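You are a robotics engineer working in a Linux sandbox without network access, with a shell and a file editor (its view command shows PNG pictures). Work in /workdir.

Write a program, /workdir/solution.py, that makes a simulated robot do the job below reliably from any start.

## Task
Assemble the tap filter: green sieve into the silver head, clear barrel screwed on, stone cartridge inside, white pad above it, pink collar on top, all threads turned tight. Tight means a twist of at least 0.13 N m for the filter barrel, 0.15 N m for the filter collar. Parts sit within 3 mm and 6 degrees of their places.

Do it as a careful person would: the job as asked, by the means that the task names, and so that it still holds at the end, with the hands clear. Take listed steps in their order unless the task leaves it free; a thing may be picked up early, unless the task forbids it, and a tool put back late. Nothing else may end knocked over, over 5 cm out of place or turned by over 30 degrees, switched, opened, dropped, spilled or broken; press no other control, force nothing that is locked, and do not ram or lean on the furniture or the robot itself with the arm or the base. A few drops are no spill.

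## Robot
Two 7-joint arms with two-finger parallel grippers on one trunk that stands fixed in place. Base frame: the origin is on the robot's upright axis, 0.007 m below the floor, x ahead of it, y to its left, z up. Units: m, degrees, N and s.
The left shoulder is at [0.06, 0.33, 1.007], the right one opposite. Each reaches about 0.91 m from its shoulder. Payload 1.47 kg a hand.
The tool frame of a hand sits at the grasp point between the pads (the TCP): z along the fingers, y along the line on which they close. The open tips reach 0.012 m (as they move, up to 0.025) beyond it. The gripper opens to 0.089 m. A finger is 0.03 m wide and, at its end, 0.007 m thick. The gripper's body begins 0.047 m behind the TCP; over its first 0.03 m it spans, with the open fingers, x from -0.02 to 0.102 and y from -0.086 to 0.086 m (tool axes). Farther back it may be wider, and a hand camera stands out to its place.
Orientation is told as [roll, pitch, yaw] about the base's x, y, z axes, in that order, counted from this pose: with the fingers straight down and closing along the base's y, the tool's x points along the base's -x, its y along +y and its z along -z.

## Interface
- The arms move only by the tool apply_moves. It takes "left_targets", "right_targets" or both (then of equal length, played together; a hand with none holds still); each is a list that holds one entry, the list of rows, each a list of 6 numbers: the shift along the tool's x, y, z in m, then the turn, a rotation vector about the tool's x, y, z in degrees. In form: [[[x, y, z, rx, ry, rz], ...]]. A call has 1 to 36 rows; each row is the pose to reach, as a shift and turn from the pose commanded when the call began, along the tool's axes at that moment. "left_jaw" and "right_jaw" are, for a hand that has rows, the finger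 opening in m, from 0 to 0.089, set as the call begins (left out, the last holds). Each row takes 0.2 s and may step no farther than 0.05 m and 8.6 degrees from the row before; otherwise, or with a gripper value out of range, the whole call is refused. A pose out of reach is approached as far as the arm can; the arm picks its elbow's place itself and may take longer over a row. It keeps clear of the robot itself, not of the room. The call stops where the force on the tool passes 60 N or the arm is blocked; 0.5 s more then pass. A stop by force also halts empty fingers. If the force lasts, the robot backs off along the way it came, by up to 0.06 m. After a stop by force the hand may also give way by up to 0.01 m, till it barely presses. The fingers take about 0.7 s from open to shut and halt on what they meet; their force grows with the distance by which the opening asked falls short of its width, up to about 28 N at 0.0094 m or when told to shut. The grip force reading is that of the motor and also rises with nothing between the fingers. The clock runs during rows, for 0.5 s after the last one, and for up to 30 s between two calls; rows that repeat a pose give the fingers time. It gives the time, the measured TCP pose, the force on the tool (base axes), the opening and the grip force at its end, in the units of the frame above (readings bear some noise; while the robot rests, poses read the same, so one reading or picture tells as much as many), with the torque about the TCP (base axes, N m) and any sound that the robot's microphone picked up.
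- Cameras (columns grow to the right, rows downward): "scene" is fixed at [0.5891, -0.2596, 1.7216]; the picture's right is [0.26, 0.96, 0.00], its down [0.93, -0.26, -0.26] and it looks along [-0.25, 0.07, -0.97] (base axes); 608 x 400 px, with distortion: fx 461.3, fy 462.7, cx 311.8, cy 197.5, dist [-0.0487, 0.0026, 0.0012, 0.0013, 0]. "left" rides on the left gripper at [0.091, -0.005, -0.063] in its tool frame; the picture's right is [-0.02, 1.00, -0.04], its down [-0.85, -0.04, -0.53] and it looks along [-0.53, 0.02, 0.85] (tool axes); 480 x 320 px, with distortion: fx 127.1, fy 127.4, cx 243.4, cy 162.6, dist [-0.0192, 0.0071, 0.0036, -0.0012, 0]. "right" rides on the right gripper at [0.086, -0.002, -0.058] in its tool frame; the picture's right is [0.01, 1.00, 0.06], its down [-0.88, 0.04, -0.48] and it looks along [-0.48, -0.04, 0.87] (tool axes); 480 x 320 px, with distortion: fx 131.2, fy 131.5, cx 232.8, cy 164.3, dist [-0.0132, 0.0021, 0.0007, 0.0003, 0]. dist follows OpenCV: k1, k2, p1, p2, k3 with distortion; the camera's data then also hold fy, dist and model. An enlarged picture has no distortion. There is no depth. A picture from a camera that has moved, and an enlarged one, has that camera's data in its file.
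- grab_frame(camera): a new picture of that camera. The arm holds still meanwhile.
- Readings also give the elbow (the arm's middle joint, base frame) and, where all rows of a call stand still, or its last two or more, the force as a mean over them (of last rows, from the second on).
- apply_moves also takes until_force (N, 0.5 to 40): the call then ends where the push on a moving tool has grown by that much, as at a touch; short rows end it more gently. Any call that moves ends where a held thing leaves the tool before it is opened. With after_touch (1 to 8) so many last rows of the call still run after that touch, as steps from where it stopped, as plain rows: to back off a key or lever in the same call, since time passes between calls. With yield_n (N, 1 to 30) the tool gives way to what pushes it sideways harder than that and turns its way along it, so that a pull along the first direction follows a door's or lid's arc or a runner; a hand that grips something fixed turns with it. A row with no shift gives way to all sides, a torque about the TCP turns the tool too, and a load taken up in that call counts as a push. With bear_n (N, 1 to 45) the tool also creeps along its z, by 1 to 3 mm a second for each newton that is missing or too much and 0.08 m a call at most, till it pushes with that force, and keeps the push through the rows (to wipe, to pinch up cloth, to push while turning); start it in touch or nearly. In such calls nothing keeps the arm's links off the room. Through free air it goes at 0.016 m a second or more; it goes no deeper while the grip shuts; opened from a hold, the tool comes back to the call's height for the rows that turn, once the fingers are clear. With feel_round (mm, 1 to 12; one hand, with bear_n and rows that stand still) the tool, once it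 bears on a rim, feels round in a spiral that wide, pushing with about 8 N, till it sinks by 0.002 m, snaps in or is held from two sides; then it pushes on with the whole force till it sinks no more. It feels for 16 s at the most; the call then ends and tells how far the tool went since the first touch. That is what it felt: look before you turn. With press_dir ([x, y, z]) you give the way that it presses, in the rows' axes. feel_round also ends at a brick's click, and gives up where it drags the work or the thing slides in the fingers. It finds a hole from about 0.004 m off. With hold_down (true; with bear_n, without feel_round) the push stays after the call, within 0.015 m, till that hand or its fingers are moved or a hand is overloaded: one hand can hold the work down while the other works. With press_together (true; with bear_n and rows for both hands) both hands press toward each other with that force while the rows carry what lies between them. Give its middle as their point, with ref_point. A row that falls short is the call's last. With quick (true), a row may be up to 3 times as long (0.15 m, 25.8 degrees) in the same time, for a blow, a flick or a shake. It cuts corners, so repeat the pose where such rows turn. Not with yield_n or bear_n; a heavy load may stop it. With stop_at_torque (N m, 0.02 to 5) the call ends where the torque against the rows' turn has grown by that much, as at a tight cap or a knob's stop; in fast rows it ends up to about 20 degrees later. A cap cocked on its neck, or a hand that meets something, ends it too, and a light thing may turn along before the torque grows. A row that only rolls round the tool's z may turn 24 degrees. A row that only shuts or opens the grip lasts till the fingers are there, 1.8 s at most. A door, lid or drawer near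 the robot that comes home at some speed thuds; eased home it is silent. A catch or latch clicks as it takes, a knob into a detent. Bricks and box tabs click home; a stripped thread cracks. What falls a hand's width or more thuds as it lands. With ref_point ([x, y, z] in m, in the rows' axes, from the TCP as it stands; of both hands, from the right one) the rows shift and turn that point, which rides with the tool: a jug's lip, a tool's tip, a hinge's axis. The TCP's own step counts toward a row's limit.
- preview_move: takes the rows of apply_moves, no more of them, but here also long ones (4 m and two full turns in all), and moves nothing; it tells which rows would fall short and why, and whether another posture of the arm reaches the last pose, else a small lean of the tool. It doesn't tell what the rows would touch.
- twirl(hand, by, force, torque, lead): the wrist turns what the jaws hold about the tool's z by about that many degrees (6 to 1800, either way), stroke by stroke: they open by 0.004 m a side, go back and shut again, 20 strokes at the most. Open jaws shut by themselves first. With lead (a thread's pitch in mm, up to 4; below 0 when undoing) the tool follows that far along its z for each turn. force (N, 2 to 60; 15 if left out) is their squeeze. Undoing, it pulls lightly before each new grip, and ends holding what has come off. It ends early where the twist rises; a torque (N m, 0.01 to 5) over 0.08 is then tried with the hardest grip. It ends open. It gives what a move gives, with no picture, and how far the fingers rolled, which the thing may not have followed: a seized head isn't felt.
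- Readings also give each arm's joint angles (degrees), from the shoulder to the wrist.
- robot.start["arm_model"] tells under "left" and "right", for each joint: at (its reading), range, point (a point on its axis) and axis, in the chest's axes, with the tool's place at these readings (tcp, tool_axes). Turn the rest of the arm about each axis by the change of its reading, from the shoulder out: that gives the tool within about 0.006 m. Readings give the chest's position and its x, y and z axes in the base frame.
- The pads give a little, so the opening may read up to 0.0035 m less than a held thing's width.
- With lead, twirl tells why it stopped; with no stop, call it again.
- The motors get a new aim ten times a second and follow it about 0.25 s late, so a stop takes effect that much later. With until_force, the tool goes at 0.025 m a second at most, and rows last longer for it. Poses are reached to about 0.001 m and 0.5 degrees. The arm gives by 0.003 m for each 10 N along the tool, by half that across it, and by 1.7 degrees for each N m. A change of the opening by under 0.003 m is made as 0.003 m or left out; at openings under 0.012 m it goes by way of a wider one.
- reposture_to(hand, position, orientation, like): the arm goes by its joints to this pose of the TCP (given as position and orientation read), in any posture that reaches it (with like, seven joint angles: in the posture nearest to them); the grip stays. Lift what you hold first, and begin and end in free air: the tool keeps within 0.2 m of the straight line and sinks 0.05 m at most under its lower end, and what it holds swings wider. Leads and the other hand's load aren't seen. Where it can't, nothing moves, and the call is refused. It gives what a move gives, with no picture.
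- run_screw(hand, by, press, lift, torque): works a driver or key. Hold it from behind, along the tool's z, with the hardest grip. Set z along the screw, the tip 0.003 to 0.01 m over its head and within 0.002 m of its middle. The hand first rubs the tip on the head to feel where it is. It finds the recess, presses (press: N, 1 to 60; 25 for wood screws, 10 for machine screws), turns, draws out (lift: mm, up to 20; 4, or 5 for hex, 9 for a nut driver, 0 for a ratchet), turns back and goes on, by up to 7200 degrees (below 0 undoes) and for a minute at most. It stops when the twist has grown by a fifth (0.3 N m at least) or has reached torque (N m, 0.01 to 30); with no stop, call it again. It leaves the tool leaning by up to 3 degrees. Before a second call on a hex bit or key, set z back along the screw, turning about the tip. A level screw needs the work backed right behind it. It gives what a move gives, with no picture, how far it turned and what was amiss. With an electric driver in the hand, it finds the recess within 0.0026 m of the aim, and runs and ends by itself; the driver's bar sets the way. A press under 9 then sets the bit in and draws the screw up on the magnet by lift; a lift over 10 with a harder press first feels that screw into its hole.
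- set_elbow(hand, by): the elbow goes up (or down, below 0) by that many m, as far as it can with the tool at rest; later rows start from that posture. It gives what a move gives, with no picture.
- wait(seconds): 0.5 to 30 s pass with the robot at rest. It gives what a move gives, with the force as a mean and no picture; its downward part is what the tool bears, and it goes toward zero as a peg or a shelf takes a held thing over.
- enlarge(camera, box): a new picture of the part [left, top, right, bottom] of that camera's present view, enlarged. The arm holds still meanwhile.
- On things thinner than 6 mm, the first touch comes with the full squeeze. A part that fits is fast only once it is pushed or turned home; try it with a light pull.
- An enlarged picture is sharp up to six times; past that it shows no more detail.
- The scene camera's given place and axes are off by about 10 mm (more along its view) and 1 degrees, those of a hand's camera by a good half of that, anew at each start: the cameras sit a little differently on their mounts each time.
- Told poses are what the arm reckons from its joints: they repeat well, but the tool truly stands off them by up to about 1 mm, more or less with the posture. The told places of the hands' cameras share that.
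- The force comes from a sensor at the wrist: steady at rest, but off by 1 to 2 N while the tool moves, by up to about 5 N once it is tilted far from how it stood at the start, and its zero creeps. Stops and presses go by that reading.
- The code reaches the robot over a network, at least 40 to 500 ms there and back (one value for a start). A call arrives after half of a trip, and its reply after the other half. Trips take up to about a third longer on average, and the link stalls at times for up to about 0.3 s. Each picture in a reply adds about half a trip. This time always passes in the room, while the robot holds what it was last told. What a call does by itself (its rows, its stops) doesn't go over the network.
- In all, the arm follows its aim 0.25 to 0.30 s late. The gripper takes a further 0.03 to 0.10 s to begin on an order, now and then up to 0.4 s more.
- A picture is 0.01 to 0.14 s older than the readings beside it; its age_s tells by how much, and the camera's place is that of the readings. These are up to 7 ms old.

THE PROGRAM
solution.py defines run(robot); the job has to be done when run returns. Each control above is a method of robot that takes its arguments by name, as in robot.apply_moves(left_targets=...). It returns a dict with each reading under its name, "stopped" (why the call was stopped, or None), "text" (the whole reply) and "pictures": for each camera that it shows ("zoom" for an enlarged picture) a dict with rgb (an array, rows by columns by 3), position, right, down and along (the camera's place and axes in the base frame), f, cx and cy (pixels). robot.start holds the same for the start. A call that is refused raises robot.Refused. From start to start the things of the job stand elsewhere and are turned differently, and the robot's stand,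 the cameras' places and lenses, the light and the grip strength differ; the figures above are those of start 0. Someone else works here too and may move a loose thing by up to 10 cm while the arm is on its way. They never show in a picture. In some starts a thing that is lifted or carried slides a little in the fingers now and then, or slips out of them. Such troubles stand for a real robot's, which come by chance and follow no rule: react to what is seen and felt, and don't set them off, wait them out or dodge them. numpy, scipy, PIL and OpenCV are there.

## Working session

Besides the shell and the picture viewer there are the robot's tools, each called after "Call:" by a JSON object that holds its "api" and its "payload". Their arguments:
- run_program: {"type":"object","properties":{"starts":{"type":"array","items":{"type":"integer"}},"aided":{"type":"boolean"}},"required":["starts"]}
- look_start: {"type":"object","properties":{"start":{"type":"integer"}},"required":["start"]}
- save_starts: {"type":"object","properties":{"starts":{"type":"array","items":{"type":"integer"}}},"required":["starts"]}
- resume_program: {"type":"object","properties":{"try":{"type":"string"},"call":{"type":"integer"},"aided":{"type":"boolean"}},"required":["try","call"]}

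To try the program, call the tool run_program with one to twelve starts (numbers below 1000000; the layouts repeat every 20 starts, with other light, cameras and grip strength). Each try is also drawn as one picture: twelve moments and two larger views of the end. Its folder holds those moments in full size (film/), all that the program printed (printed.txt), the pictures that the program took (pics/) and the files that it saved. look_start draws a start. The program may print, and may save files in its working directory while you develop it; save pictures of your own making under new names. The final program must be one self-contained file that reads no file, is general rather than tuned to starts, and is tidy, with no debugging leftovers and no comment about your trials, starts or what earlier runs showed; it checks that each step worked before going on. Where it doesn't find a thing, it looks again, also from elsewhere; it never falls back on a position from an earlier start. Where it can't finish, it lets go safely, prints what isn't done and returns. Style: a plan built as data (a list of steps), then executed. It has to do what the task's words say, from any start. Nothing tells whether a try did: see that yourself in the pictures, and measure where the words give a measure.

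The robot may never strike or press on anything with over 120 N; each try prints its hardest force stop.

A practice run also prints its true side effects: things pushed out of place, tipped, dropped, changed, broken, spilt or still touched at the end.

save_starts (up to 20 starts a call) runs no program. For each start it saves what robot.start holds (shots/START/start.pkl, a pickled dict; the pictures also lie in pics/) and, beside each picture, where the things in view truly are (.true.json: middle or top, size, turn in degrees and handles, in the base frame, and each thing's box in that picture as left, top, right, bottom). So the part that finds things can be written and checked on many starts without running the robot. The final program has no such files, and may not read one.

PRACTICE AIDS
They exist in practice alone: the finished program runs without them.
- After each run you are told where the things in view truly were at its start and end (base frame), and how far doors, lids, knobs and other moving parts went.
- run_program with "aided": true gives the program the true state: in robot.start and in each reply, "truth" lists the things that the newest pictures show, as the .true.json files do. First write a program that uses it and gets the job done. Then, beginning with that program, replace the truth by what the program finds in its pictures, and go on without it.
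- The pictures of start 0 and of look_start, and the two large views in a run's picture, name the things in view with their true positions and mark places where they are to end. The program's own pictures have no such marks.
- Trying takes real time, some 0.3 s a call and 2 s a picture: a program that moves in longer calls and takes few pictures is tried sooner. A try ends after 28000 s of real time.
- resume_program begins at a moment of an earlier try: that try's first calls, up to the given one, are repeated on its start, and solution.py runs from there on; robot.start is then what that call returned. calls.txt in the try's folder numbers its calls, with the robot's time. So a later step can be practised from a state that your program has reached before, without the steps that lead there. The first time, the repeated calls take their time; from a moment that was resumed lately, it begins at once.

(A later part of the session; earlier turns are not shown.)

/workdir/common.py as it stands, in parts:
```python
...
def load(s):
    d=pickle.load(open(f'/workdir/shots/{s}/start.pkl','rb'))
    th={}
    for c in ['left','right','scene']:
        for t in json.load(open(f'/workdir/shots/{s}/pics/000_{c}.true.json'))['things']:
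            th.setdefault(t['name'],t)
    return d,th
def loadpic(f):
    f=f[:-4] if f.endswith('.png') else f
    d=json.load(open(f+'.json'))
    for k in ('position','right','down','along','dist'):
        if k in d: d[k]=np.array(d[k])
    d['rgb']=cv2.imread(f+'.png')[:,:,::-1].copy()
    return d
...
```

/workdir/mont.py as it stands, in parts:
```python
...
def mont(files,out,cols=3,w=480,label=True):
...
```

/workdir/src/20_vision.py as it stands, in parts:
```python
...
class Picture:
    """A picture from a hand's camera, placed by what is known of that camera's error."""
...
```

```bash
cd /workdir && ls && wc -l src/* && cat src/10_base.py src/20_vision.py
```

```text
common.py
exp
mont.py
pics
rooms.json
runs
shots
solution.py
src
start0
tmp
tomo.py
   96 src/10_base.py
   32 src/20_vision.py
  198 src/30_arm.py
   99 src/40_room.py
  425 total
"""Assembles the tap filter with two arms.

The right hand finds the parts with its camera, stands the head on a free spot and
stacks the rest on it. The left hand holds the head while a thread is turned tight,
and fetches what the right one cannot reach. The job itself is the list PLAN at the
end of this file.

Lengths are in m and angles in degrees. A pose is [x, y, z, lean x, lean y, yaw]:
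the hand points down, is turned by yaw, and then leans by that rotation vector.
"""
import itertools
from dataclasses import dataclass

import cv2
import numpy as np
from scipy.optimize import least_squares
from scipy.spatial.transform import Rotation


class Setback(Exception):
    """Something did not go as meant; the step may be tried again."""


# ---------------------------------------------------------------- geometry

MM = 0.001
UP = np.array([0.0, 0.0, 1.0])
FINGERS_DOWN = np.diag([-1.0, 1.0, -1.0])


def length(vector):
    return np.linalg.norm(vector, axis=-1)


def level(angle):
    """The level unit vector that points at this angle from the base's x."""
    angle = np.radians(angle)
    return np.stack([np.cos(angle), np.sin(angle), np.zeros_like(angle)], axis=-1)


def bearing(vector):
    return np.degrees(np.arctan2(vector[1], vector[0]))


def turn(rotation_vector):
    return Rotation.from_rotvec(rotation_vector, degrees=True).as_matrix()


def turn_vector(matrix):
    return Rotation.from_matrix(matrix).as_rotvec(degrees=True)


def make_pose(position, yaw, tilt=0.0):
    """A pose whose fingers close along a level line; tilt raises the camera's side."""
    return np.r_[position, tilt * level(yaw + 90)[:2], yaw]


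def axes_of(pose):
    """The tool's axes, as columns, for one pose or many."""
    pose = np.asarray(pose)
    return turn(pose[..., 3:] * [1, 1, 0]) @ turn(pose[..., 3:] * UP) @ FINGERS_DOWN


def lean_of(direction):
    """The level rotation vector that takes straight up to this direction."""
    axis = np.cross(UP, direction)
    return axis / max(length(axis), 1e-9) * np.degrees(np.arctan2(length(axis), direction[2]))


def pose_of(position, axes, near_yaw):
    lean = lean_of(-axes[:, 2])
    yaw = bearing(-(turn(-lean) @ axes)[:, 0])
    return np.r_[position, lean[:2], near_yaw + (yaw - near_yaw + 180) % 360 - 180]


def shifted(pose, shift=(0, 0, 0), yaw=0.0):
    return pose + np.r_[shift, 0, 0, yaw]


def backed(pose, distance):
    """The pose drawn back along the fingers."""
    return shifted(pose, -distance * axes_of(pose)[:, 2])


def between(start, goal, step, turn_step=8.0):
    """Evenly spaced poses after start, up to goal."""
    change = goal - start
    angle = np.hypot(length(change[3:5]), change[5]) + 0.3 * min(length(change[3:5]), abs(change[5]))
    count = int(max(1, np.ceil(length(change[:3]) / step), np.ceil(angle / turn_step)))
    return start + np.outer(np.arange(1, count + 1) / count, change)


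def along(corners, step):
    return np.vstack([between(a, b, step) for a, b in zip(corners, corners[1:])])


# ---------------------------------------------------------------- seeing


class Picture:
    """A picture from a hand's camera, placed by what is known of that camera's error."""

    def __init__(self, arm, data):
        self.arm, self.data, self.rgb = arm, data, data["rgb"]
        self.told_axes = np.column_stack([data[k] for k in ("right", "down", "along")])
        self.fields = {}

    @property
    def eye(self):
        return self.data["position"] + self.told_axes @ self.arm.camera_error[:3]

    @property
    def axes(self):
        return self.told_axes @ turn(self.arm.camera_error[3:])

    def project(self, points):
        seen = (points - self.eye) @ self.axes
        x, y = (seen[..., i] / np.maximum(seen[..., 2], 1e-3) for i in (0, 1))
        if "dist" in self.data:
            k1, k2, p1, p2, _ = self.data["dist"]
            r2 = x * x + y * y
            gain = 1 + k1 * r2 + k2 * r2 * r2
            x, y = (x * gain + 2 * p1 * x * y + p2 * (r2 + 2 * x * x),
                    y * gain + 2 * p2 * x * y + p1 * (r2 + 2 * y * y))
        f = self.data["f"]
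        return np.stack([self.data["cx"] + f * x, self.data["cy"] + self.data.get("fy", f) * y], axis=-1)
```

```bash
cd /workdir && cat src/30_arm.py src/40_room.py
```

```text
# ---------------------------------------------------------------- the arms

OPEN = 0.089
ROWS_PER_CALL = 36
JOINT_LOW = np.array([-80, -60, -75, 32, -160, -85, -158])
JOINT_HIGH = np.array([85, 110, 75, 172, 160, 165, 158])


def finger_reach(gap):
    """How far the fingertips, which swing on links, stand beyond the TCP."""
    return np.sqrt(0.055 ** 2 - (gap / 2 - 0.0095) ** 2) - 0.030


class Kinematics:
    """Foresees the joint angles and the room that an arm takes along a path."""

    def __init__(self, model, chest):
        self.rest = np.array(model["at"])
        self.points = np.array(model["point"]) + chest
        self.axes = np.array(model["axis"]) / length(model["axis"])[:, None]
        self.tcp = np.array(model["tcp"]) + chest
        self.tool = Rotation.from_matrix(np.array(model["tool_axes"]).T).as_matrix()
        self.shoulder = self.points[1]

    def forward(self, joints):
        """The TCP, the tool's axes, and a point and the axis of each joint."""
        turns = turn(self.axes * (joints - self.rest)[:, None])
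        rotation, shift = np.eye(3), np.zeros(3)
        points, axes = np.empty((7, 3)), np.empty((7, 3))
        for i in range(7):
            points[i], axes[i] = rotation @ self.points[i] + shift, rotation @ self.axes[i]
            rotation = rotation @ turns[i]
            shift = points[i] - rotation @ self.points[i]
        return rotation @ self.tcp + shift, rotation @ self.tool, points, axes

    def solve(self, joints, pose, rounds=10, free=np.ones(7)):
        """The nearest joint angles that reach the pose, or None."""
        goal_axes = axes_of(pose)
        for _ in range(rounds):
            tcp, tool, points, axes = self.forward(joints)
            miss = np.r_[pose[:3] - tcp, 0.3 * np.radians(turn_vector(goal_axes @ tool.T))]
            if length(miss) < 0.5 * MM:
                return joints
            jacobian = np.vstack([np.cross(axes, tcp - points).T, 0.3 * axes.T]) * free
            change = jacobian.T @ np.linalg.solve(jacobian @ jacobian.T + 1e-5 * np.eye(6), miss)
            joints = joints + np.degrees(change * min(1, 0.3 / np.abs(change).max()))
        return None

    def upright_posture(self, pose):
        """Joint angles for the pose with the elbow straight above the arm's line."""
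        swing = bearing(pose[:3] - self.shoulder) * self.axes[0, 2]
        joints = self.solve(np.array([swing, 0, 0, 110, 0, 70, 0.0]), pose, 100, np.arange(7) != 2)
        return None if joints is None else (joints + 180) % 360 - 180

    def follow(self, joints, poses):
        """The joint angles at each pose of a path, or None if the arm cannot follow it."""
        track = []
        for pose in poses:
            ahead = self.solve(joints, pose)
            if ahead is None or np.abs(ahead - joints).max() > 35:
                return None
            if np.any(ahead < np.minimum(JOINT_LOW, joints - 1)) or np.any(ahead > np.maximum(JOINT_HIGH, joints + 1)):
                return None
            joints = ahead
            track.append(joints)
        return track

    def balls(self, joints):
        """Balls (x, y, z, radius) that cover the elbow, the forearm and the wrist."""
        tcp, tool, points, axes = self.forward(joints)
        elbow, wrist = points[3], points[5]
        forearm = axes[4] * np.sign(axes[4] @ (elbow - wrist))
        upper_arm = axes[2] * np.sign(axes[2] @ (elbow - self.shoulder))
        centres = [self.shoulder + 0.22 * upper_arm, elbow + 0.04 * axes[3], elbow - 0.04 * axes[3],
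                   wrist + 0.27 * forearm, wrist + 0.18 * forearm, wrist + 0.09 * forearm,
                   wrist + 0.04 * axes[5], wrist - 0.04 * axes[5],
                   tcp - 0.27 * tool[:, 2], tcp - 0.21 * tool[:, 2]]
        return np.c_[centres, [0.06, 0.06, 0.06, 0.06, 0.055, 0.07, 0.055, 0.055, 0.05, 0.045]]


class Arm:
    """One arm with its gripper and its camera."""

    def __init__(self, robot, side, readings):
        self.robot, self.side, self.readings = robot, side, readings
        self.model = Kinematics(robot.start["arm_model"][side], np.array(readings["chest position"]))
        self.lens = robot.start["pictures"][side]
        self.mount = self.axes.T @ (np.array(self.lens["position"]) - self.position)
        self.mount_axes = self.axes.T @ np.column_stack([self.lens[k] for k in ("right", "down", "along")])
        self.camera_error = np.zeros(6)
        self.load = None
        self.aim = pose_of(self.position, self.axes, self.easy_yaw(self.position))

    def reading(self, name):
        return np.array(self.readings[f"{self.side}_{name}"], float)

    @property
    def position(self):
        return self.reading("position")

    @property
    def axes(self):
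        return Rotation.from_euler("xyz", self.reading("orientation"), degrees=True).as_matrix() @ FINGERS_DOWN

    @property
    def joints(self):
        return self.reading("joint angles")

    @property
    def gap(self):
        return float(self.reading("finger_gap"))

    def easy_yaw(self, position):
        """The yaw at which the wrist is in the middle of its travel."""
        return bearing(position[:2] - self.model.shoulder[:2]) + 180

    def hand_balls(self, gap):
        """Balls (x, y, z, radius) in the tool's frame that cover the gripper and its camera."""
        tip, half = finger_reach(gap), gap / 2
        balls = [(x, side * (half + 0.004), z, 0.006) for side in (-1, 1)
                 for x in (-0.01, 0, 0.01) for z in (tip - 0.005, tip - 0.018)]
        for side in (-1, 1):
            balls += [(0, side * (half + 0.004), -0.008, 0.014), (0, side * (half + 0.008), -0.027, 0.014),
                      (0, side * (0.028 + 0.4 * gap), -0.043, 0.013), (0, side * (0.046 + 0.3 * gap), -0.06, 0.014),
                      (0, side * 0.028, -0.072, 0.03), (0, side * 0.025, -0.1, 0.032)]
        camera = self.mount + [0.008, 0, -0.012]
        balls += [(0, 0, -0.072, 0.03), (0, 0, -0.135, 0.045), (0, 0, -0.165, 0.045), (0, 0.045, -0.16, 0.015),
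                  (-0.04, 0, -0.092, 0.021), (-0.04, 0, -0.11, 0.021), (*camera, 0.023),
                  (0.072, 0, -0.1, 0.014), (0.05, 0, -0.125, 0.014)]
        return np.array(balls)

    def take_aim_from_readings(self):
        self.aim = pose_of(self.position, self.axes, self.aim[5])

    def play(self, poses, jaw=None, **options):
        """Runs through the poses. Returns why the robot stopped early, or None."""
        if jaw is not None:
            options[f"{self.side}_jaw"] = float(np.clip(jaw, 0, OPEN))
        for first in range(0, len(poses), ROWS_PER_CALL):
            batch, axes = np.array(poses[first:first + ROWS_PER_CALL]), axes_of(self.aim)
            rows = np.c_[(batch[:, :3] - self.aim[:3]) @ axes, turn_vector(axes.T @ axes_of(batch))]
            reply = self.robot.apply_moves(**{f"{self.side}_targets": [rows.round(6).tolist()]}, **options)
            self.readings.update(reply)
            self.aim = batch[-1]
            if reply["stopped"]:
                self.take_aim_from_readings()
                return reply["stopped"]
        return None

    def move(self, *corners, step=0.03, jaw=None):
        """Goes through free air by way of these poses."""
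        stopped = self.play(along([self.aim, *corners], step), jaw)
        if stopped or length(self.position - self.aim[:3]) > 4 * MM:
            self.take_aim_from_readings()
            raise Setback(stopped or f"the {self.side} hand fell short of its pose")

    def feel(self, goal, step=2 * MM, force=3.0):
        """Creeps toward the pose. Returns whether it touched something on the way."""
        stopped = self.play(between(self.aim, goal, step), until_force=force)
        if stopped and "left the tool" in stopped:
            raise Setback(stopped)
        return bool(stopped)

    def set_jaw(self, opening):
        self.play([self.aim] * 3, jaw=opening)

    def reposture(self, pose):
        """Goes to the pose by the joints, ending with the elbow upright."""
        joints = self.model.upright_posture(pose)
        if joints is None:
            raise Setback(f"the {self.side} arm has no posture for its resting pose")
        orientation = Rotation.from_matrix(axes_of(pose) @ FINGERS_DOWN).as_euler("xyz", degrees=True)
        self.readings.update(self.robot.reposture_to(hand=self.side, position=pose[:3].tolist(),
                                                     orientation=orientation.tolist(), like=joints.tolist()))
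        self.aim = pose
        if self.readings["stopped"]:
            self.take_aim_from_readings()
            raise Setback(self.readings["stopped"])

    def picture(self):
        return Picture(self, self.robot.grab_frame(camera=self.side)["pictures"][self.side])

    def close_up(self, points):
        """An enlarged picture that frames these points, or None if they are out of view."""
        right, down, ahead = (self.axes @ self.mount_axes).T
        frame = Picture(self, {**self.lens, "position": self.position + self.axes @ self.mount,
                               "right": right, "down": down, "along": ahead})
        size = np.array(frame.rgb.shape[1::-1])
        pixels = np.clip(frame.project(points), 0, size)
        span = pixels.max(axis=0) - pixels.min(axis=0)
        if span.min() < 8:
            return None
        span = size * np.clip((span / size).max(), 1 / 6, 1)
        corner = np.clip((pixels.max(axis=0) + pixels.min(axis=0) - span) / 2, 0, size - span)
        box = np.r_[corner, corner + span].round().astype(int).tolist()
        return Picture(self, self.robot.enlarge(camera=self.side, box=box)["pictures"]["zoom"])


# ---------------------------------------------------------------- keeping clear of things

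SILL_DEPTH, SILL_HEIGHT, SILL_THICKNESS = 0.062, 0.27, 0.04
FLAT_CLUTTER = 0.012
TRAVEL_MARGIN = 0.015


class Room:
    """The counter's corner and what stands there.

    The room's own coordinates run from where the side wall meets the front edge:
    into the counter, away from the wall, and up.
    """

    def __init__(self, corner, heading):
        self.corner, self.heading = corner, heading
        self.posts = {}

    def local(self, points):
        return (points - self.corner) @ turn(self.heading * UP)

    def world(self, points):
        return np.asarray(points) @ turn(self.heading * UP).T + self.corner

    def mark(self, name, foot, radius, height):
        """Notes an upright cylinder that the hands have to keep clear of."""
        self.posts[name] = np.array([foot[0], foot[1], radius, height])

    def foot(self, name):
        return np.r_[self.posts[name][:2], self.corner[2]]

    def clearance(self, balls, ignore=()):
        """The distance from each ball to the wall, the sill, the posts, and the unseen rear."""
        depth, offset, height = np.moveaxis(self.local(balls[..., :3]), -1, 0)
        sill = np.hypot(np.maximum(offset - SILL_DEPTH, 0),
                        np.maximum(np.abs(height - SILL_HEIGHT) - SILL_THICKNESS / 2, 0))
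        rear = max([0.25] + [self.local(self.foot(name))[0] for name in self.posts]) + 0.05
        distance = np.minimum(np.minimum(offset, sill), rear - depth)
        for name, (x, y, radius, top) in self.posts.items():
            if name not in ignore:
                aside, above = np.hypot(balls[..., 0] - x, balls[..., 1] - y) - radius, height - top
                distance = np.minimum(distance, np.hypot(np.maximum(aside, 0), np.maximum(above, 0)))
        return distance - balls[..., 3]

    def hand_clearance(self, arm, poses, gap, ignore=()):
        """For each pose, the least distance from the hand and its load to anything."""
        poses = np.atleast_2d(poses)
        shape = arm.hand_balls(gap)
        behind_fingers = shape[:, 2] < -0.05
        if arm.load:
            shape = np.vstack([shape, arm.load.balls()])
        centres = poses[:, None, :3] + shape[:, :3] @ axes_of(poses).transpose(0, 2, 1)
        balls = np.dstack([centres, np.broadcast_to(shape[:, 3], centres.shape[:2])])
        body = balls[:, np.flatnonzero(behind_fingers)]
        over_counter = (body[..., 2] - body[..., 3]).min(axis=1) - self.corner[2] - FLAT_CLUTTER
        return np.minimum(self.clearance(balls, ignore).min(axis=1), over_counter)

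    def arm_track(self, arm, joints, poses):
        """The joint angles along a path, or None if the arm cannot follow it clear of things."""
        track = arm.model.follow(joints, poses)
        if track is None:
            return None
        room = self.clearance(np.array([arm.model.balls(q) for q in [joints] + track])).min(axis=1)
        return track if room.min() >= min(0.008, room[0] - 2 * MM) else None

    def route(self, arm, goal, gap, ignore=(), then=()):
        """The corners of a short, free way to the pose, or None.

        The arm also has to be able to go on from there through the poses in `then`.
        """
        start = arm.aim
        margin = min(TRAVEL_MARGIN, self.hand_clearance(arm, [start, goal], gap, ignore).min() - 3 * MM)
        tries = 0
        for corners in self.ways(start, goal):
            if self.hand_clearance(arm, along([start, *corners], 0.01), gap, ignore).min() >= margin:
                if self.arm_track(arm, arm.joints, along([start, *corners, *then], 0.04)):
                    return corners
                tries += 1
                if tries == 12:
                    break
        return None

    def ways(self, start, goal):
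        """Ways from start to goal, shortest first: up, across (by way of a stop, or not) and down."""
        def at(pose, height):
            return shifted(pose, max(height - pose[2], 0) * UP)

        stops = [None] + [self.world([depth, offset, 0]) for depth in (-0.04, 0.08, 0.2) for offset in (0.2, 0.35, 0.5)]
        ways = [[goal]]
        for height, stop in itertools.product(self.corner[2] + np.array([0.07, 0.1, 0.13, 0.17, 0.22, 0.3]), stops):
            leave, arrive = at(start, height), at(goal, height)
            if stop is None:
                ways += [[leave, arrive, goal], [arrive, goal], [leave, goal]]
            else:
                ways += [[leave, np.r_[stop[:2], height, turned[3:]], arrive, goal] for turned in (start, goal)]
        ways = [[b for a, b in zip([start] + way, way) if np.abs(b - a).max() > 1e-9] or [goal] for way in ways]
        return sorted(ways, key=lambda way: length(np.diff([start] + way, axis=0)[:, :3]).sum() + 0.01 * len(way))
```

```bash
cd /workdir && cat exp/c1.py tomo.py common.py mont.py; ls runs | tail -30; ls runs/022_start41 runs/022_start41/pics
```

```text
import json
ROOMS=json.loads('''__ROOMS__''')
def run(robot):
    R=dict(robot.start);T={}
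    def note(r):
        for t in r.get('truth') or []: T[t['name'].split()[-1]]=t
        return r
    note(robot.start)
    meta=[]
    class W:
        start=robot.start
        def __getattr__(s,k): return lambda **kw: note(getattr(robot,k)(**kw))
    left,right=Arm(W(),'left',R),Arm(W(),'right',R)
    left.move(np.r_[0.38,0.25,1.08,left.aim[3:]])
    right.move(np.r_[0.34,max(right.position[1],-0.36),1.09,right.aim[3:]])
    left.reposture(make_pose([0.38,0.30,1.08],240))
    right.reposture(make_pose([0.28,-0.13,1.08],260))
    right.reposture(make_pose([0.42,-0.12,1.09],200,45))
    def rec(p,tag):
        if p is not None: meta.append(dict(tag=tag,pos=right.position.tolist(),axes=right.axes.tolist(),truth={k:v['centre'] for k,v in T.items() if 'size' in v}))
    rec(right.picture(),'A');note(robot.grab_frame(camera='scene'))
    z0=T['head']['foot_top_z'][0]
    key=min(ROOMS,key=lambda k:np.abs(np.array(ROOMS[k][4])-T['head']['centre']).sum())
    th,u0,v0=ROOMS[key][:3];th=np.degrees(th)
    room=Room(u0*level(th)+v0*level(th+90)+z0*UP,th)
    names=['head','sieve','barrel','cartridge','pad','collar']
    def marks():
        for n in names: room.mark(n,T[n]['centre'],T[n]['size'][0]/2,T[n]['size'][2])
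        if 'jug' in T: room.mark('jug',T['jug']['centre'],0.09,0.145)
        if 'timer' in T: room.mark('timer',T['timer']['centre'],0.032,0.06)
    marks()
    depth=max(room.local(np.array([0.42,-0.12,1.09]))[0],-0.03)
    for tag,off in (('B',0.42),('C',0.24)):
        for u in (0.11,0.35):
            pose=make_pose(room.world([depth+(0.04 if tag=='C' else 0),off,0.34]),180+th,15+np.degrees(np.arctan2(u-depth,0.44)))
            way=room.route(right,pose,OPEN)
            if way is None: print('no way',tag,u);continue
            right.move(*way);rec(right.picture(),tag)
            for v in (0.17,0.49):
                rec(right.close_up(room.world([[u+a,v+b,0] for a in(-.14,.16) for b in(-.2,.2)])),'t'+tag)
    marks()
    json.dump(T,open('truth0.json','w'))
    rng=np.random.default_rng(1)
    for n in names:
        got=0
        for k in range(12):
            c=room.foot(n);h=T[n]['size'][2]
            yaw=right.easy_yaw(c)+rng.uniform(-130,130)
            pose=make_pose(c+(h+rng.uniform(0.045,0.08))*UP+level(yaw)*rng.uniform(0,0.04),yaw)
            if room.hand_clearance(right,pose,0.07)[0]<0.02: continue
            way=room.route(right,pose,0.07)
            if way is None: continue
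            right.move(*way,jaw=0.07)
            rec(right.close_up(c+np.array([[a,b,z] for a in(-.035,.035) for b in(-.035,.035) for z in (0,h)])),n);marks()
            got+=1
            if got==2: break
    json.dump(meta,open('meta.json','w'))
    way=room.route(right,make_pose([0.42,-0.12,1.09],200),0.07)
    if way: right.move(*way)
from common import *
from scipy.optimize import least_squares
import glob
PARTS=['filter head','filter sieve','filter barrel','stone cartridge','filter pad','filter collar']
def adjust(cam,d):
    c=dict(cam);M=Rot.from_rotvec(d[3:]).as_matrix()
    c['position']=cam['position']+d[:3]
    for k in('right','down','along'): c[k]=M@cam[k]
    return c
def truecam(s,name):
    d,th=load(s);cam=d['pictures'][name]
    H,W=cam['rgb'].shape[:2]
    T=[t for t in json.load(open(f'shots/{s}/pics/000_{name}.true.json'))['things'] if t['name'] in PARTS[1:5] +PARTS[:1] and t.get('box') and t['box'][0]>1 and t['box'][1]>1 and t['box'][2]<W-2 and t['box'][3]<H-2]
    a=np.linspace(0,6.28,24)
    sp=np.array([.01]*3+[.017]*3)*(1 if name=='scene' else .5)
    def res(x):
        c=adjust(cam,x);r=[x/sp*0.5]
        for t in T:
            P=np.vstack([np.c_[t['centre'][0]+t['size'][0]/2*np.cos(a),t['centre'][1]+t['size'][0]/2*np.sin(a),a*0+z] for z in t['foot_top_z']])
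            uv=project(c,P);b=np.array(t['box'])
            r.append((uv.min(0)+uv.max(0))/2-(b[:2]+b[2:])/2)
        return np.concatenate(r)
    return adjust(cam,least_squares(res,np.zeros(6),loss='soft_l1').x),len(T)
def corner(cam,z0,parts):
    r=0.002;o=np.array([0.1,-0.9,z0])
    im=rectify(cam,o,[0,r,0],[r,0,0],750,550).astype(np.float32).mean(2)
    ok=cv2.erode((im>0).astype(np.uint8),np.ones((7,7)))>0
    L=cv2.GaussianBlur(np.log(np.maximum(im,0)+10),(0,0),0.8)
    gx,gy=np.gradient(L);m=np.hypot(gx,gy)*ok
    I,J=np.nonzero(m>0.03);P=o[:2]+np.c_[I,J]*r;G=np.c_[gx[I,J],gy[I,J]]/m[I,J][:,None];w=np.minimum(m[I,J],0.15)
    best=[]
    for th in np.radians(np.arange(-30,45,0.25)):
        u=np.array([np.cos(th),np.sin(th)]);v=np.array([-u[1],u[0]])
        pu,pv=parts@u,parts@v
        k=(G@v<-0.97)&(P@u>pu.min()-0.03)&(P@u<pu.min()+0.4)
        hv=np.convolve(np.histogram(pv.min()-P[k]@v,np.arange(0.02,0.35,r),weights=w[k])[0],[.5,1,.5],'same')
        k=(np.abs(G@u)>0.97)&(P@v>pv.min()-0.03)&(P@v<pv.min()+0.5)
        hu=np.convolve(np.histogram(pu.min()-P[k]@u,np.arange(0.02,0.25,r),weights=w[k])[0],[.5,1,.5],'same')
        best.append((hv.max()+hu.max(),th,hv,hu,pu.min(),pv.min()))
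    _,th,hv,hu,pu,pv=max(best,key=lambda b:b[0])
    def first(h):
        i=np.argmax(h>0.5*h.max());i+=np.argmax(h[i:i+4]);return 0.021+i*r
    return th,pu-first(hu),pv-first(hv)
if __name__=='__main__':
    rooms={}
    for s in range(20):
        row=[]
        for k in (s,s+20):
            d,th=load(k);z0=th['filter head']['foot_top_z'][0]
            parts=np.array([th[n]['centre'][:2] for n in PARTS])
            row.append(corner(truecam(k,'scene')[0],z0,parts))
        row=np.array(row);b=row[np.argmin(row[:,2])];rooms[s]=list(b)+[z0]
        u=np.array([np.cos(b[0]),np.sin(b[0])]);v=np.array([-u[1],u[0]])
        print(s,np.degrees(row[:,0]).round(1),row[:,1].round(3),row[:,2].round(3),'shoulder-wall %.2f'%(np.array([.06,-.33])@v-b[2]),' '.join('%s(%d,%d)'%(n.split()[1][:3],(np.array(t['centre'][:2])@u-b[1])*100,(np.array(t['centre'][:2])@v-b[2])*100) for n,t in sorted(th.items()) if 'size' in t))
    json.dump(rooms,open('rooms.json','w'))
import pickle, json, numpy as np, cv2
def load(s):
    d=pickle.load(open(f'/workdir/shots/{s}/start.pkl','rb'))
    th={}
    for c in ['left','right','scene']:
        for t in json.load(open(f'/workdir/shots/{s}/pics/000_{c}.true.json'))['things']:
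            th.setdefault(t['name'],t)
    return d,th
def loadpic(f):
    f=f[:-4] if f.endswith('.png') else f
    d=json.load(open(f+'.json'))
    for k in ('position','right','down','along','dist'):
        if k in d: d[k]=np.array(d[k])
    d['rgb']=cv2.imread(f+'.png')[:,:,::-1].copy()
    return d
from scipy.spatial.transform import Rotation as Rot
R0=np.diag([-1.,1,-1])
def ori(o): return Rot.from_euler('xyz',o,degrees=True).as_matrix()@R0
def project(cam,P):
    d=np.asarray(P,float)-cam['position']
    z=d@cam['along'];x=d@cam['right']/z;y=d@cam['down']/z
    if 'dist' in cam:
        k1,k2,p1,p2,k3=cam['dist'];r2=x*x+y*y;g=1+k1*r2+k2*r2*r2
        x,y=x*g+2*p1*x*y+p2*(r2+2*x*x),y*g+p1*(r2+2*y*y)+2*p2*x*y
    uv=np.stack([cam['cx']+cam['f']*x,cam['cy']+cam.get('fy',cam['f'])*y],-1)
    uv[z<=0]=-1e4
    return uv
def rectify(cam,o,a,b,na,nb):
    A,B=np.meshgrid(np.arange(na),np.arange(nb))
    P=np.asarray(o)+A[...,None]*np.asarray(a)+B[...,None]*np.asarray(b)
    uv=project(cam,P).astype(np.float32)
    return cv2.remap(cam['rgb'],uv[...,0],uv[...,1],cv2.INTER_CUBIC)
import sys, cv2, numpy as np
def mont(files,out,cols=3,w=480,label=True):
    ims=[]
    for f in files:
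        im=cv2.imread(f) if isinstance(f,str) else f
        h=int(w*2/3)
        s=min(w/im.shape[1],h/im.shape[0])
        im=cv2.resize(im,None,fx=s,fy=s,interpolation=cv2.INTER_AREA if s<1 else cv2.INTER_CUBIC)
        c=np.zeros((h,w,3),np.uint8);c[:im.shape[0],:im.shape[1]]=im[:h,:w]
        if label and isinstance(f,str): cv2.putText(c,f.split('/')[-1][:-4],(3,14),0,0.45,(0,255,255),1)
        ims.append(c)
    while len(ims)%cols: ims.append(np.zeros_like(ims[0]))
    cv2.imwrite(out,np.vstack([np.hstack(ims[i:i+cols]) for i in range(0,len(ims),cols)]))
if __name__=='__main__':
    mont(sys.argv[4:],sys.argv[1],int(sys.argv[2]),int(sys.argv[3]))
010_start27
010_start29
010_start30
010_start33
010_start34
010_start35
010_start38
011_start10
012_start10
013_start10
014_start10
015_start10
016_start10
017_start10
018_start10
019_start10
020_start10
021_start41
022_start40
022_start41
022_start42
022_start44
022_start45
022_start46
022_start47
022_start48
022_start49
022_start51
022_start52
022_start53
runs/022_start41:
calls.txt
film
film.png
meta.json
pics
printed.txt
solution.py
truth0.json

runs/022_start41/pics:
000_left.json
000_left.png
000_right.json
000_right.png
000_scene.json
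000_scene.png
008_right.json
008_right.png
009_scene.json
009_scene.png
011_right.json
011_right.png
012_zoom.json
012_zoom.png
013_zoom.json
013_zoom.png
015_right.json
015_right.png
016_zoom.json
016_zoom.png
017_zoom.json
017_zoom.png
020_right.json
020_right.png
021_zoom.json
021_zoom.png
022_zoom.json
022_zoom.png
024_right.json
024_right.png
025_zoom.json
025_zoom.png
026_zoom.json
026_zoom.png
028_zoom.json
028_zoom.png
031_zoom.json
031_zoom.png
033_zoom.json
033_zoom.png
036_zoom.json
036_zoom.png
038_zoom.json
038_zoom.png
041_zoom.json
041_zoom.png
```

```bash
cd /workdir && python3 mont.py tmp/m.png 4 480 $(ls runs/022_start41/pics/*.png | sed -n '4p;6,26p') && cat runs/022_start41/pics/012_zoom.json | head -c 900; python3 -c "
import json
m=json.load(open('runs/022_start41/meta.json'));print([x['tag'] for x in m])"
```

```text
{"position": [0.4256, 0.1277, 1.2004], "right": [0.5184, -0.8541, 0.042], "down": [-0.8523, -0.5201, -0.0547], "along": [0.0686, -0.0075, -0.9976], "f": 463.5, "cx": -2.3, "cy": 244.5, "age_s": 0.041}['A', 'B', 'tB', 'tB', 'B', 'tB', 'tB', 'C', 'tC', 'tC', 'C', 'tC', 'tC', 'head', 'head', 'cartridge', 'cartridge', 'collar', 'collar']
```

View /workdir/tmp/m.png

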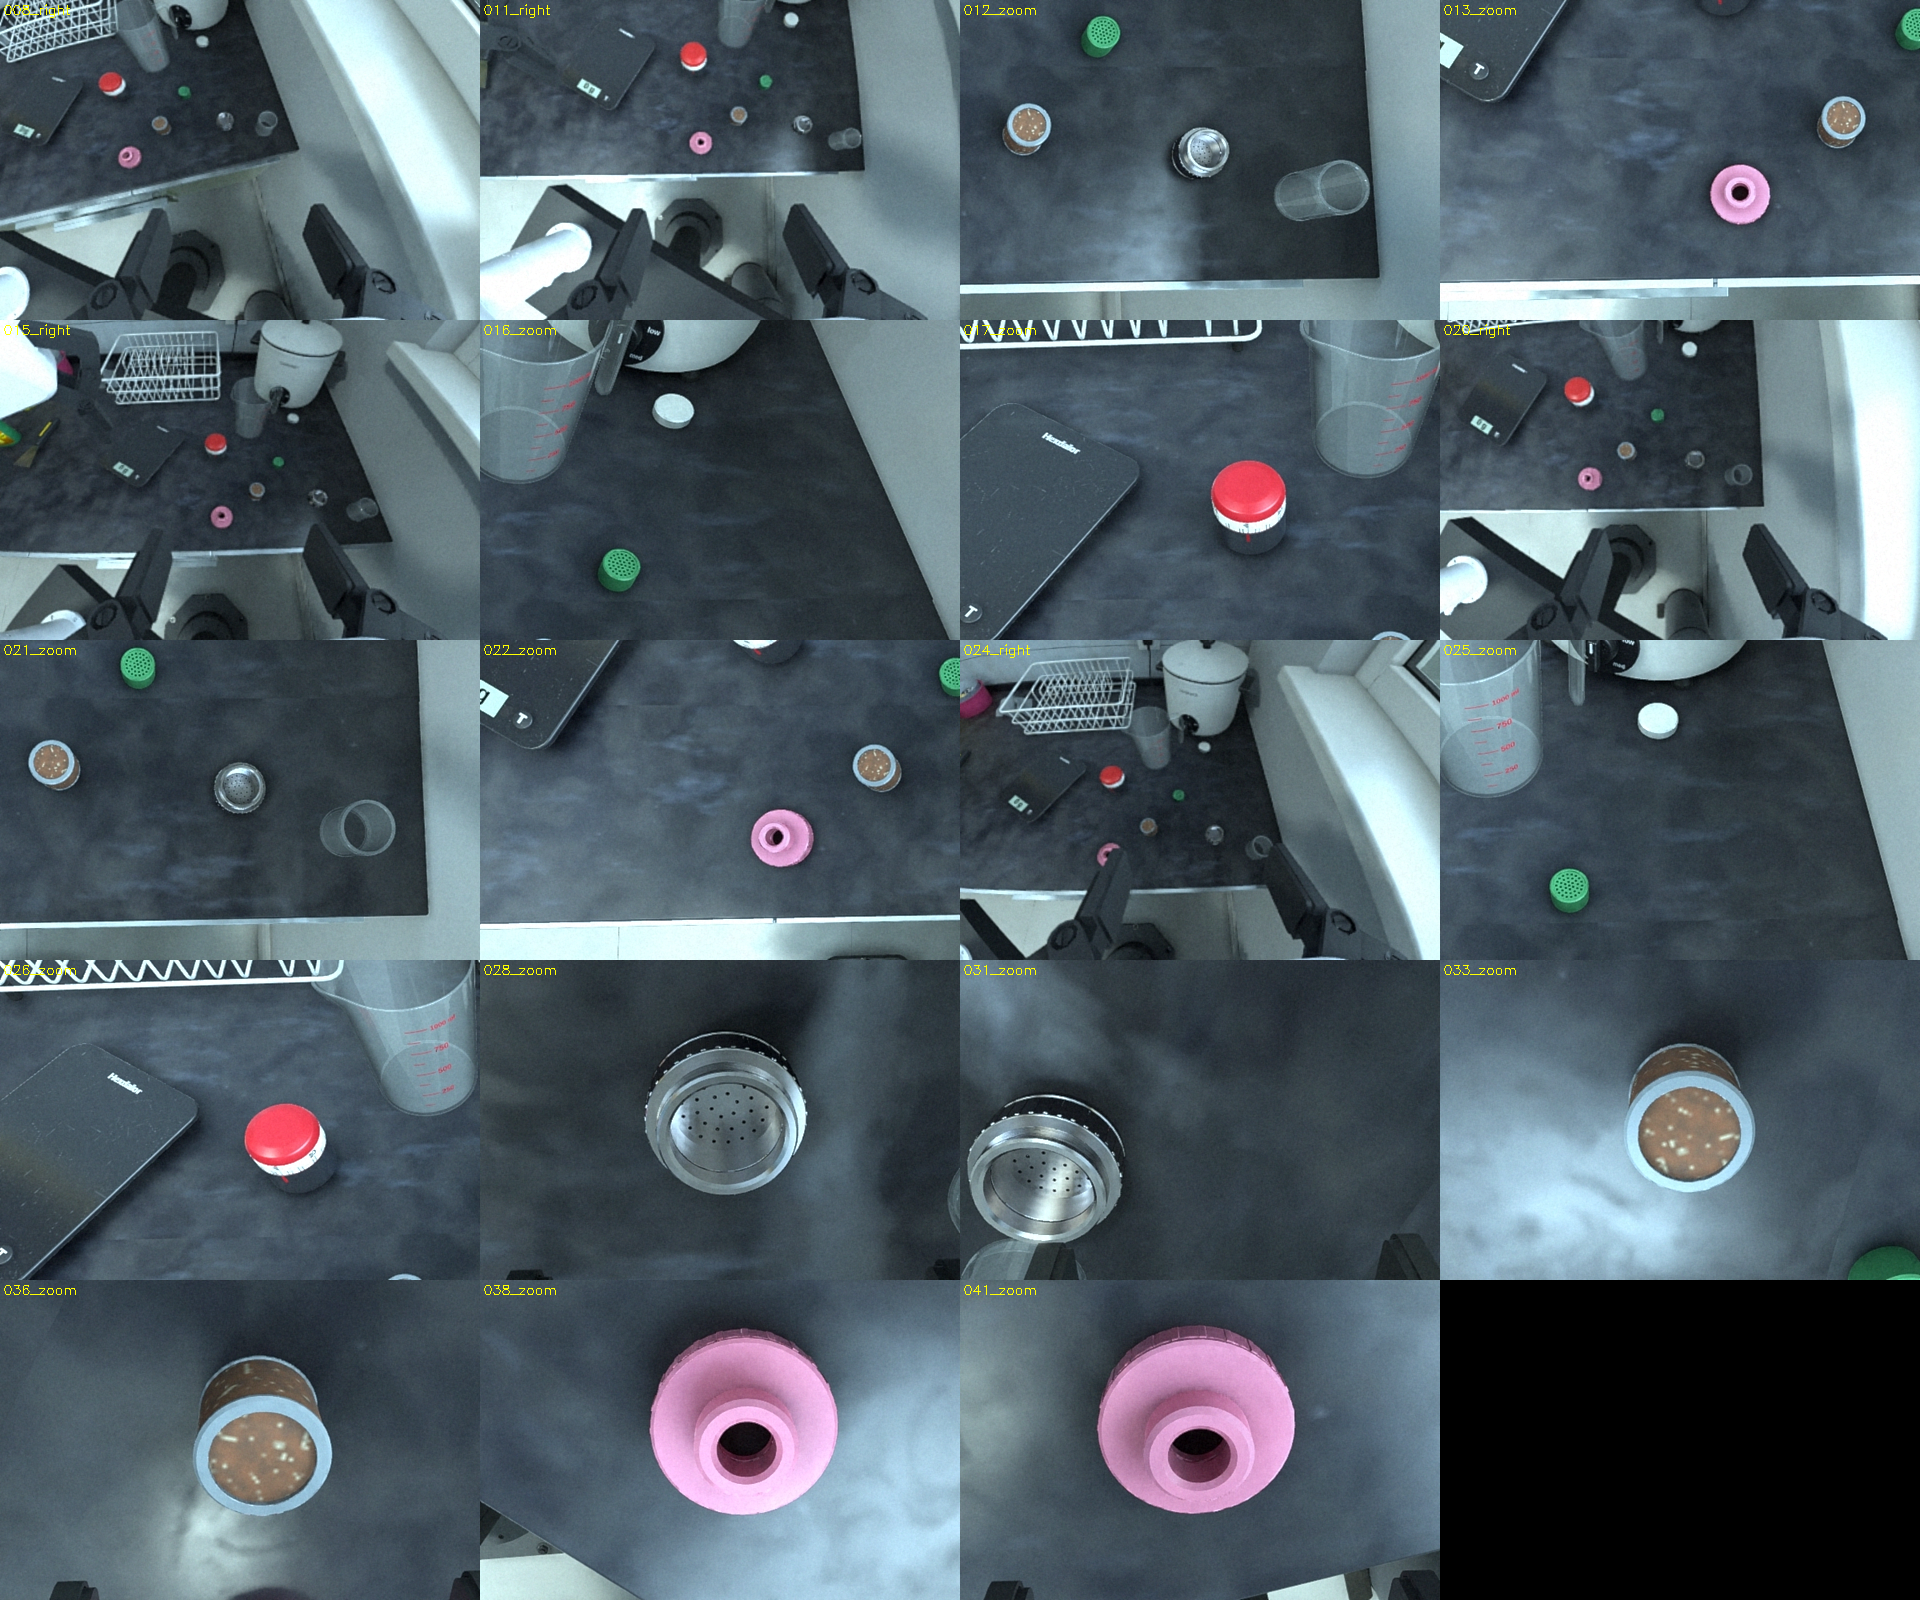

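```bash
cd /workdir && cat > data.py <<'EOF'
import glob,json,numpy as np,cv2,types
from common import loadpic
from mont import mont
def lib(upto='40'):
    ns={'__name__':'sol'}
    import sys;sys.modules['sol']=m=types.ModuleType('sol')
    src=''.join(open(f).read() for f in sorted(glob.glob('/workdir/src/*.py')) if f.split('/')[-1][:2]<=upto)
    open('/workdir/tmp/built.py','w').write(src)
    exec(compile(src,'/workdir/tmp/built.py','exec'),m.__dict__)
    return m
STARTS=[40,41,42,44,45,46,47,48,49,51,52,53]
ROOMS=json.load(open('/workdir/rooms.json'))
def run022(S,s):
    d=f'/workdir/runs/022_start{s}'
    fs=[f for f in sorted(glob.glob(d+'/pics/*.png')) if '/000_' not in f and 'scene' not in f]
    meta=json.load(open(d+'/meta.json'));T=json.load(open(d+'/truth0.json'))
    assert len(fs)==len(meta)
    arm=types.SimpleNamespace(camera_error=np.zeros(6))
    out=[]
    for f,m in zip(fs,meta):
        p=S.Picture(arm,loadpic(f));p.tag=m['tag'];p.truth={k:np.array(v) for k,v in m['truth'].items()};p.file=f;p.tool=np.array(m['pos']);p.tool_axes=np.array(m['axes'])
        out.append(p)
    return arm,out,T
EOF
python3 -c "
from data import *
S=lib()
ims=[];cnt={}
for s in STARTS:
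    arm,P,T=run022(S,s)
    ims.append(P[0].file)
    for p in P: cnt[p.tag]=cnt.get(p.tag,0)+1
print(cnt)
mont(ims,'tmp/m.png',4,480)
ims=[]
for n in ['head','sieve','barrel','pad']:
  k=0
  for s in STARTS[2:]:
    arm,P,T=run022(S,s)
    q=[p for p in P if p.tag==n]
    if q and k<3: ims.append(q[0].file);k+=1
mont(ims,'tmp/m2.png',3,640)
"
```

```text
{'A': 12, 'B': 22, 'tB': 44, 'C': 20, 'tC': 40, 'head': 22, 'barrel': 18, 'collar': 13, 'cartridge': 20, 'sieve': 18, 'pad': 14}
```

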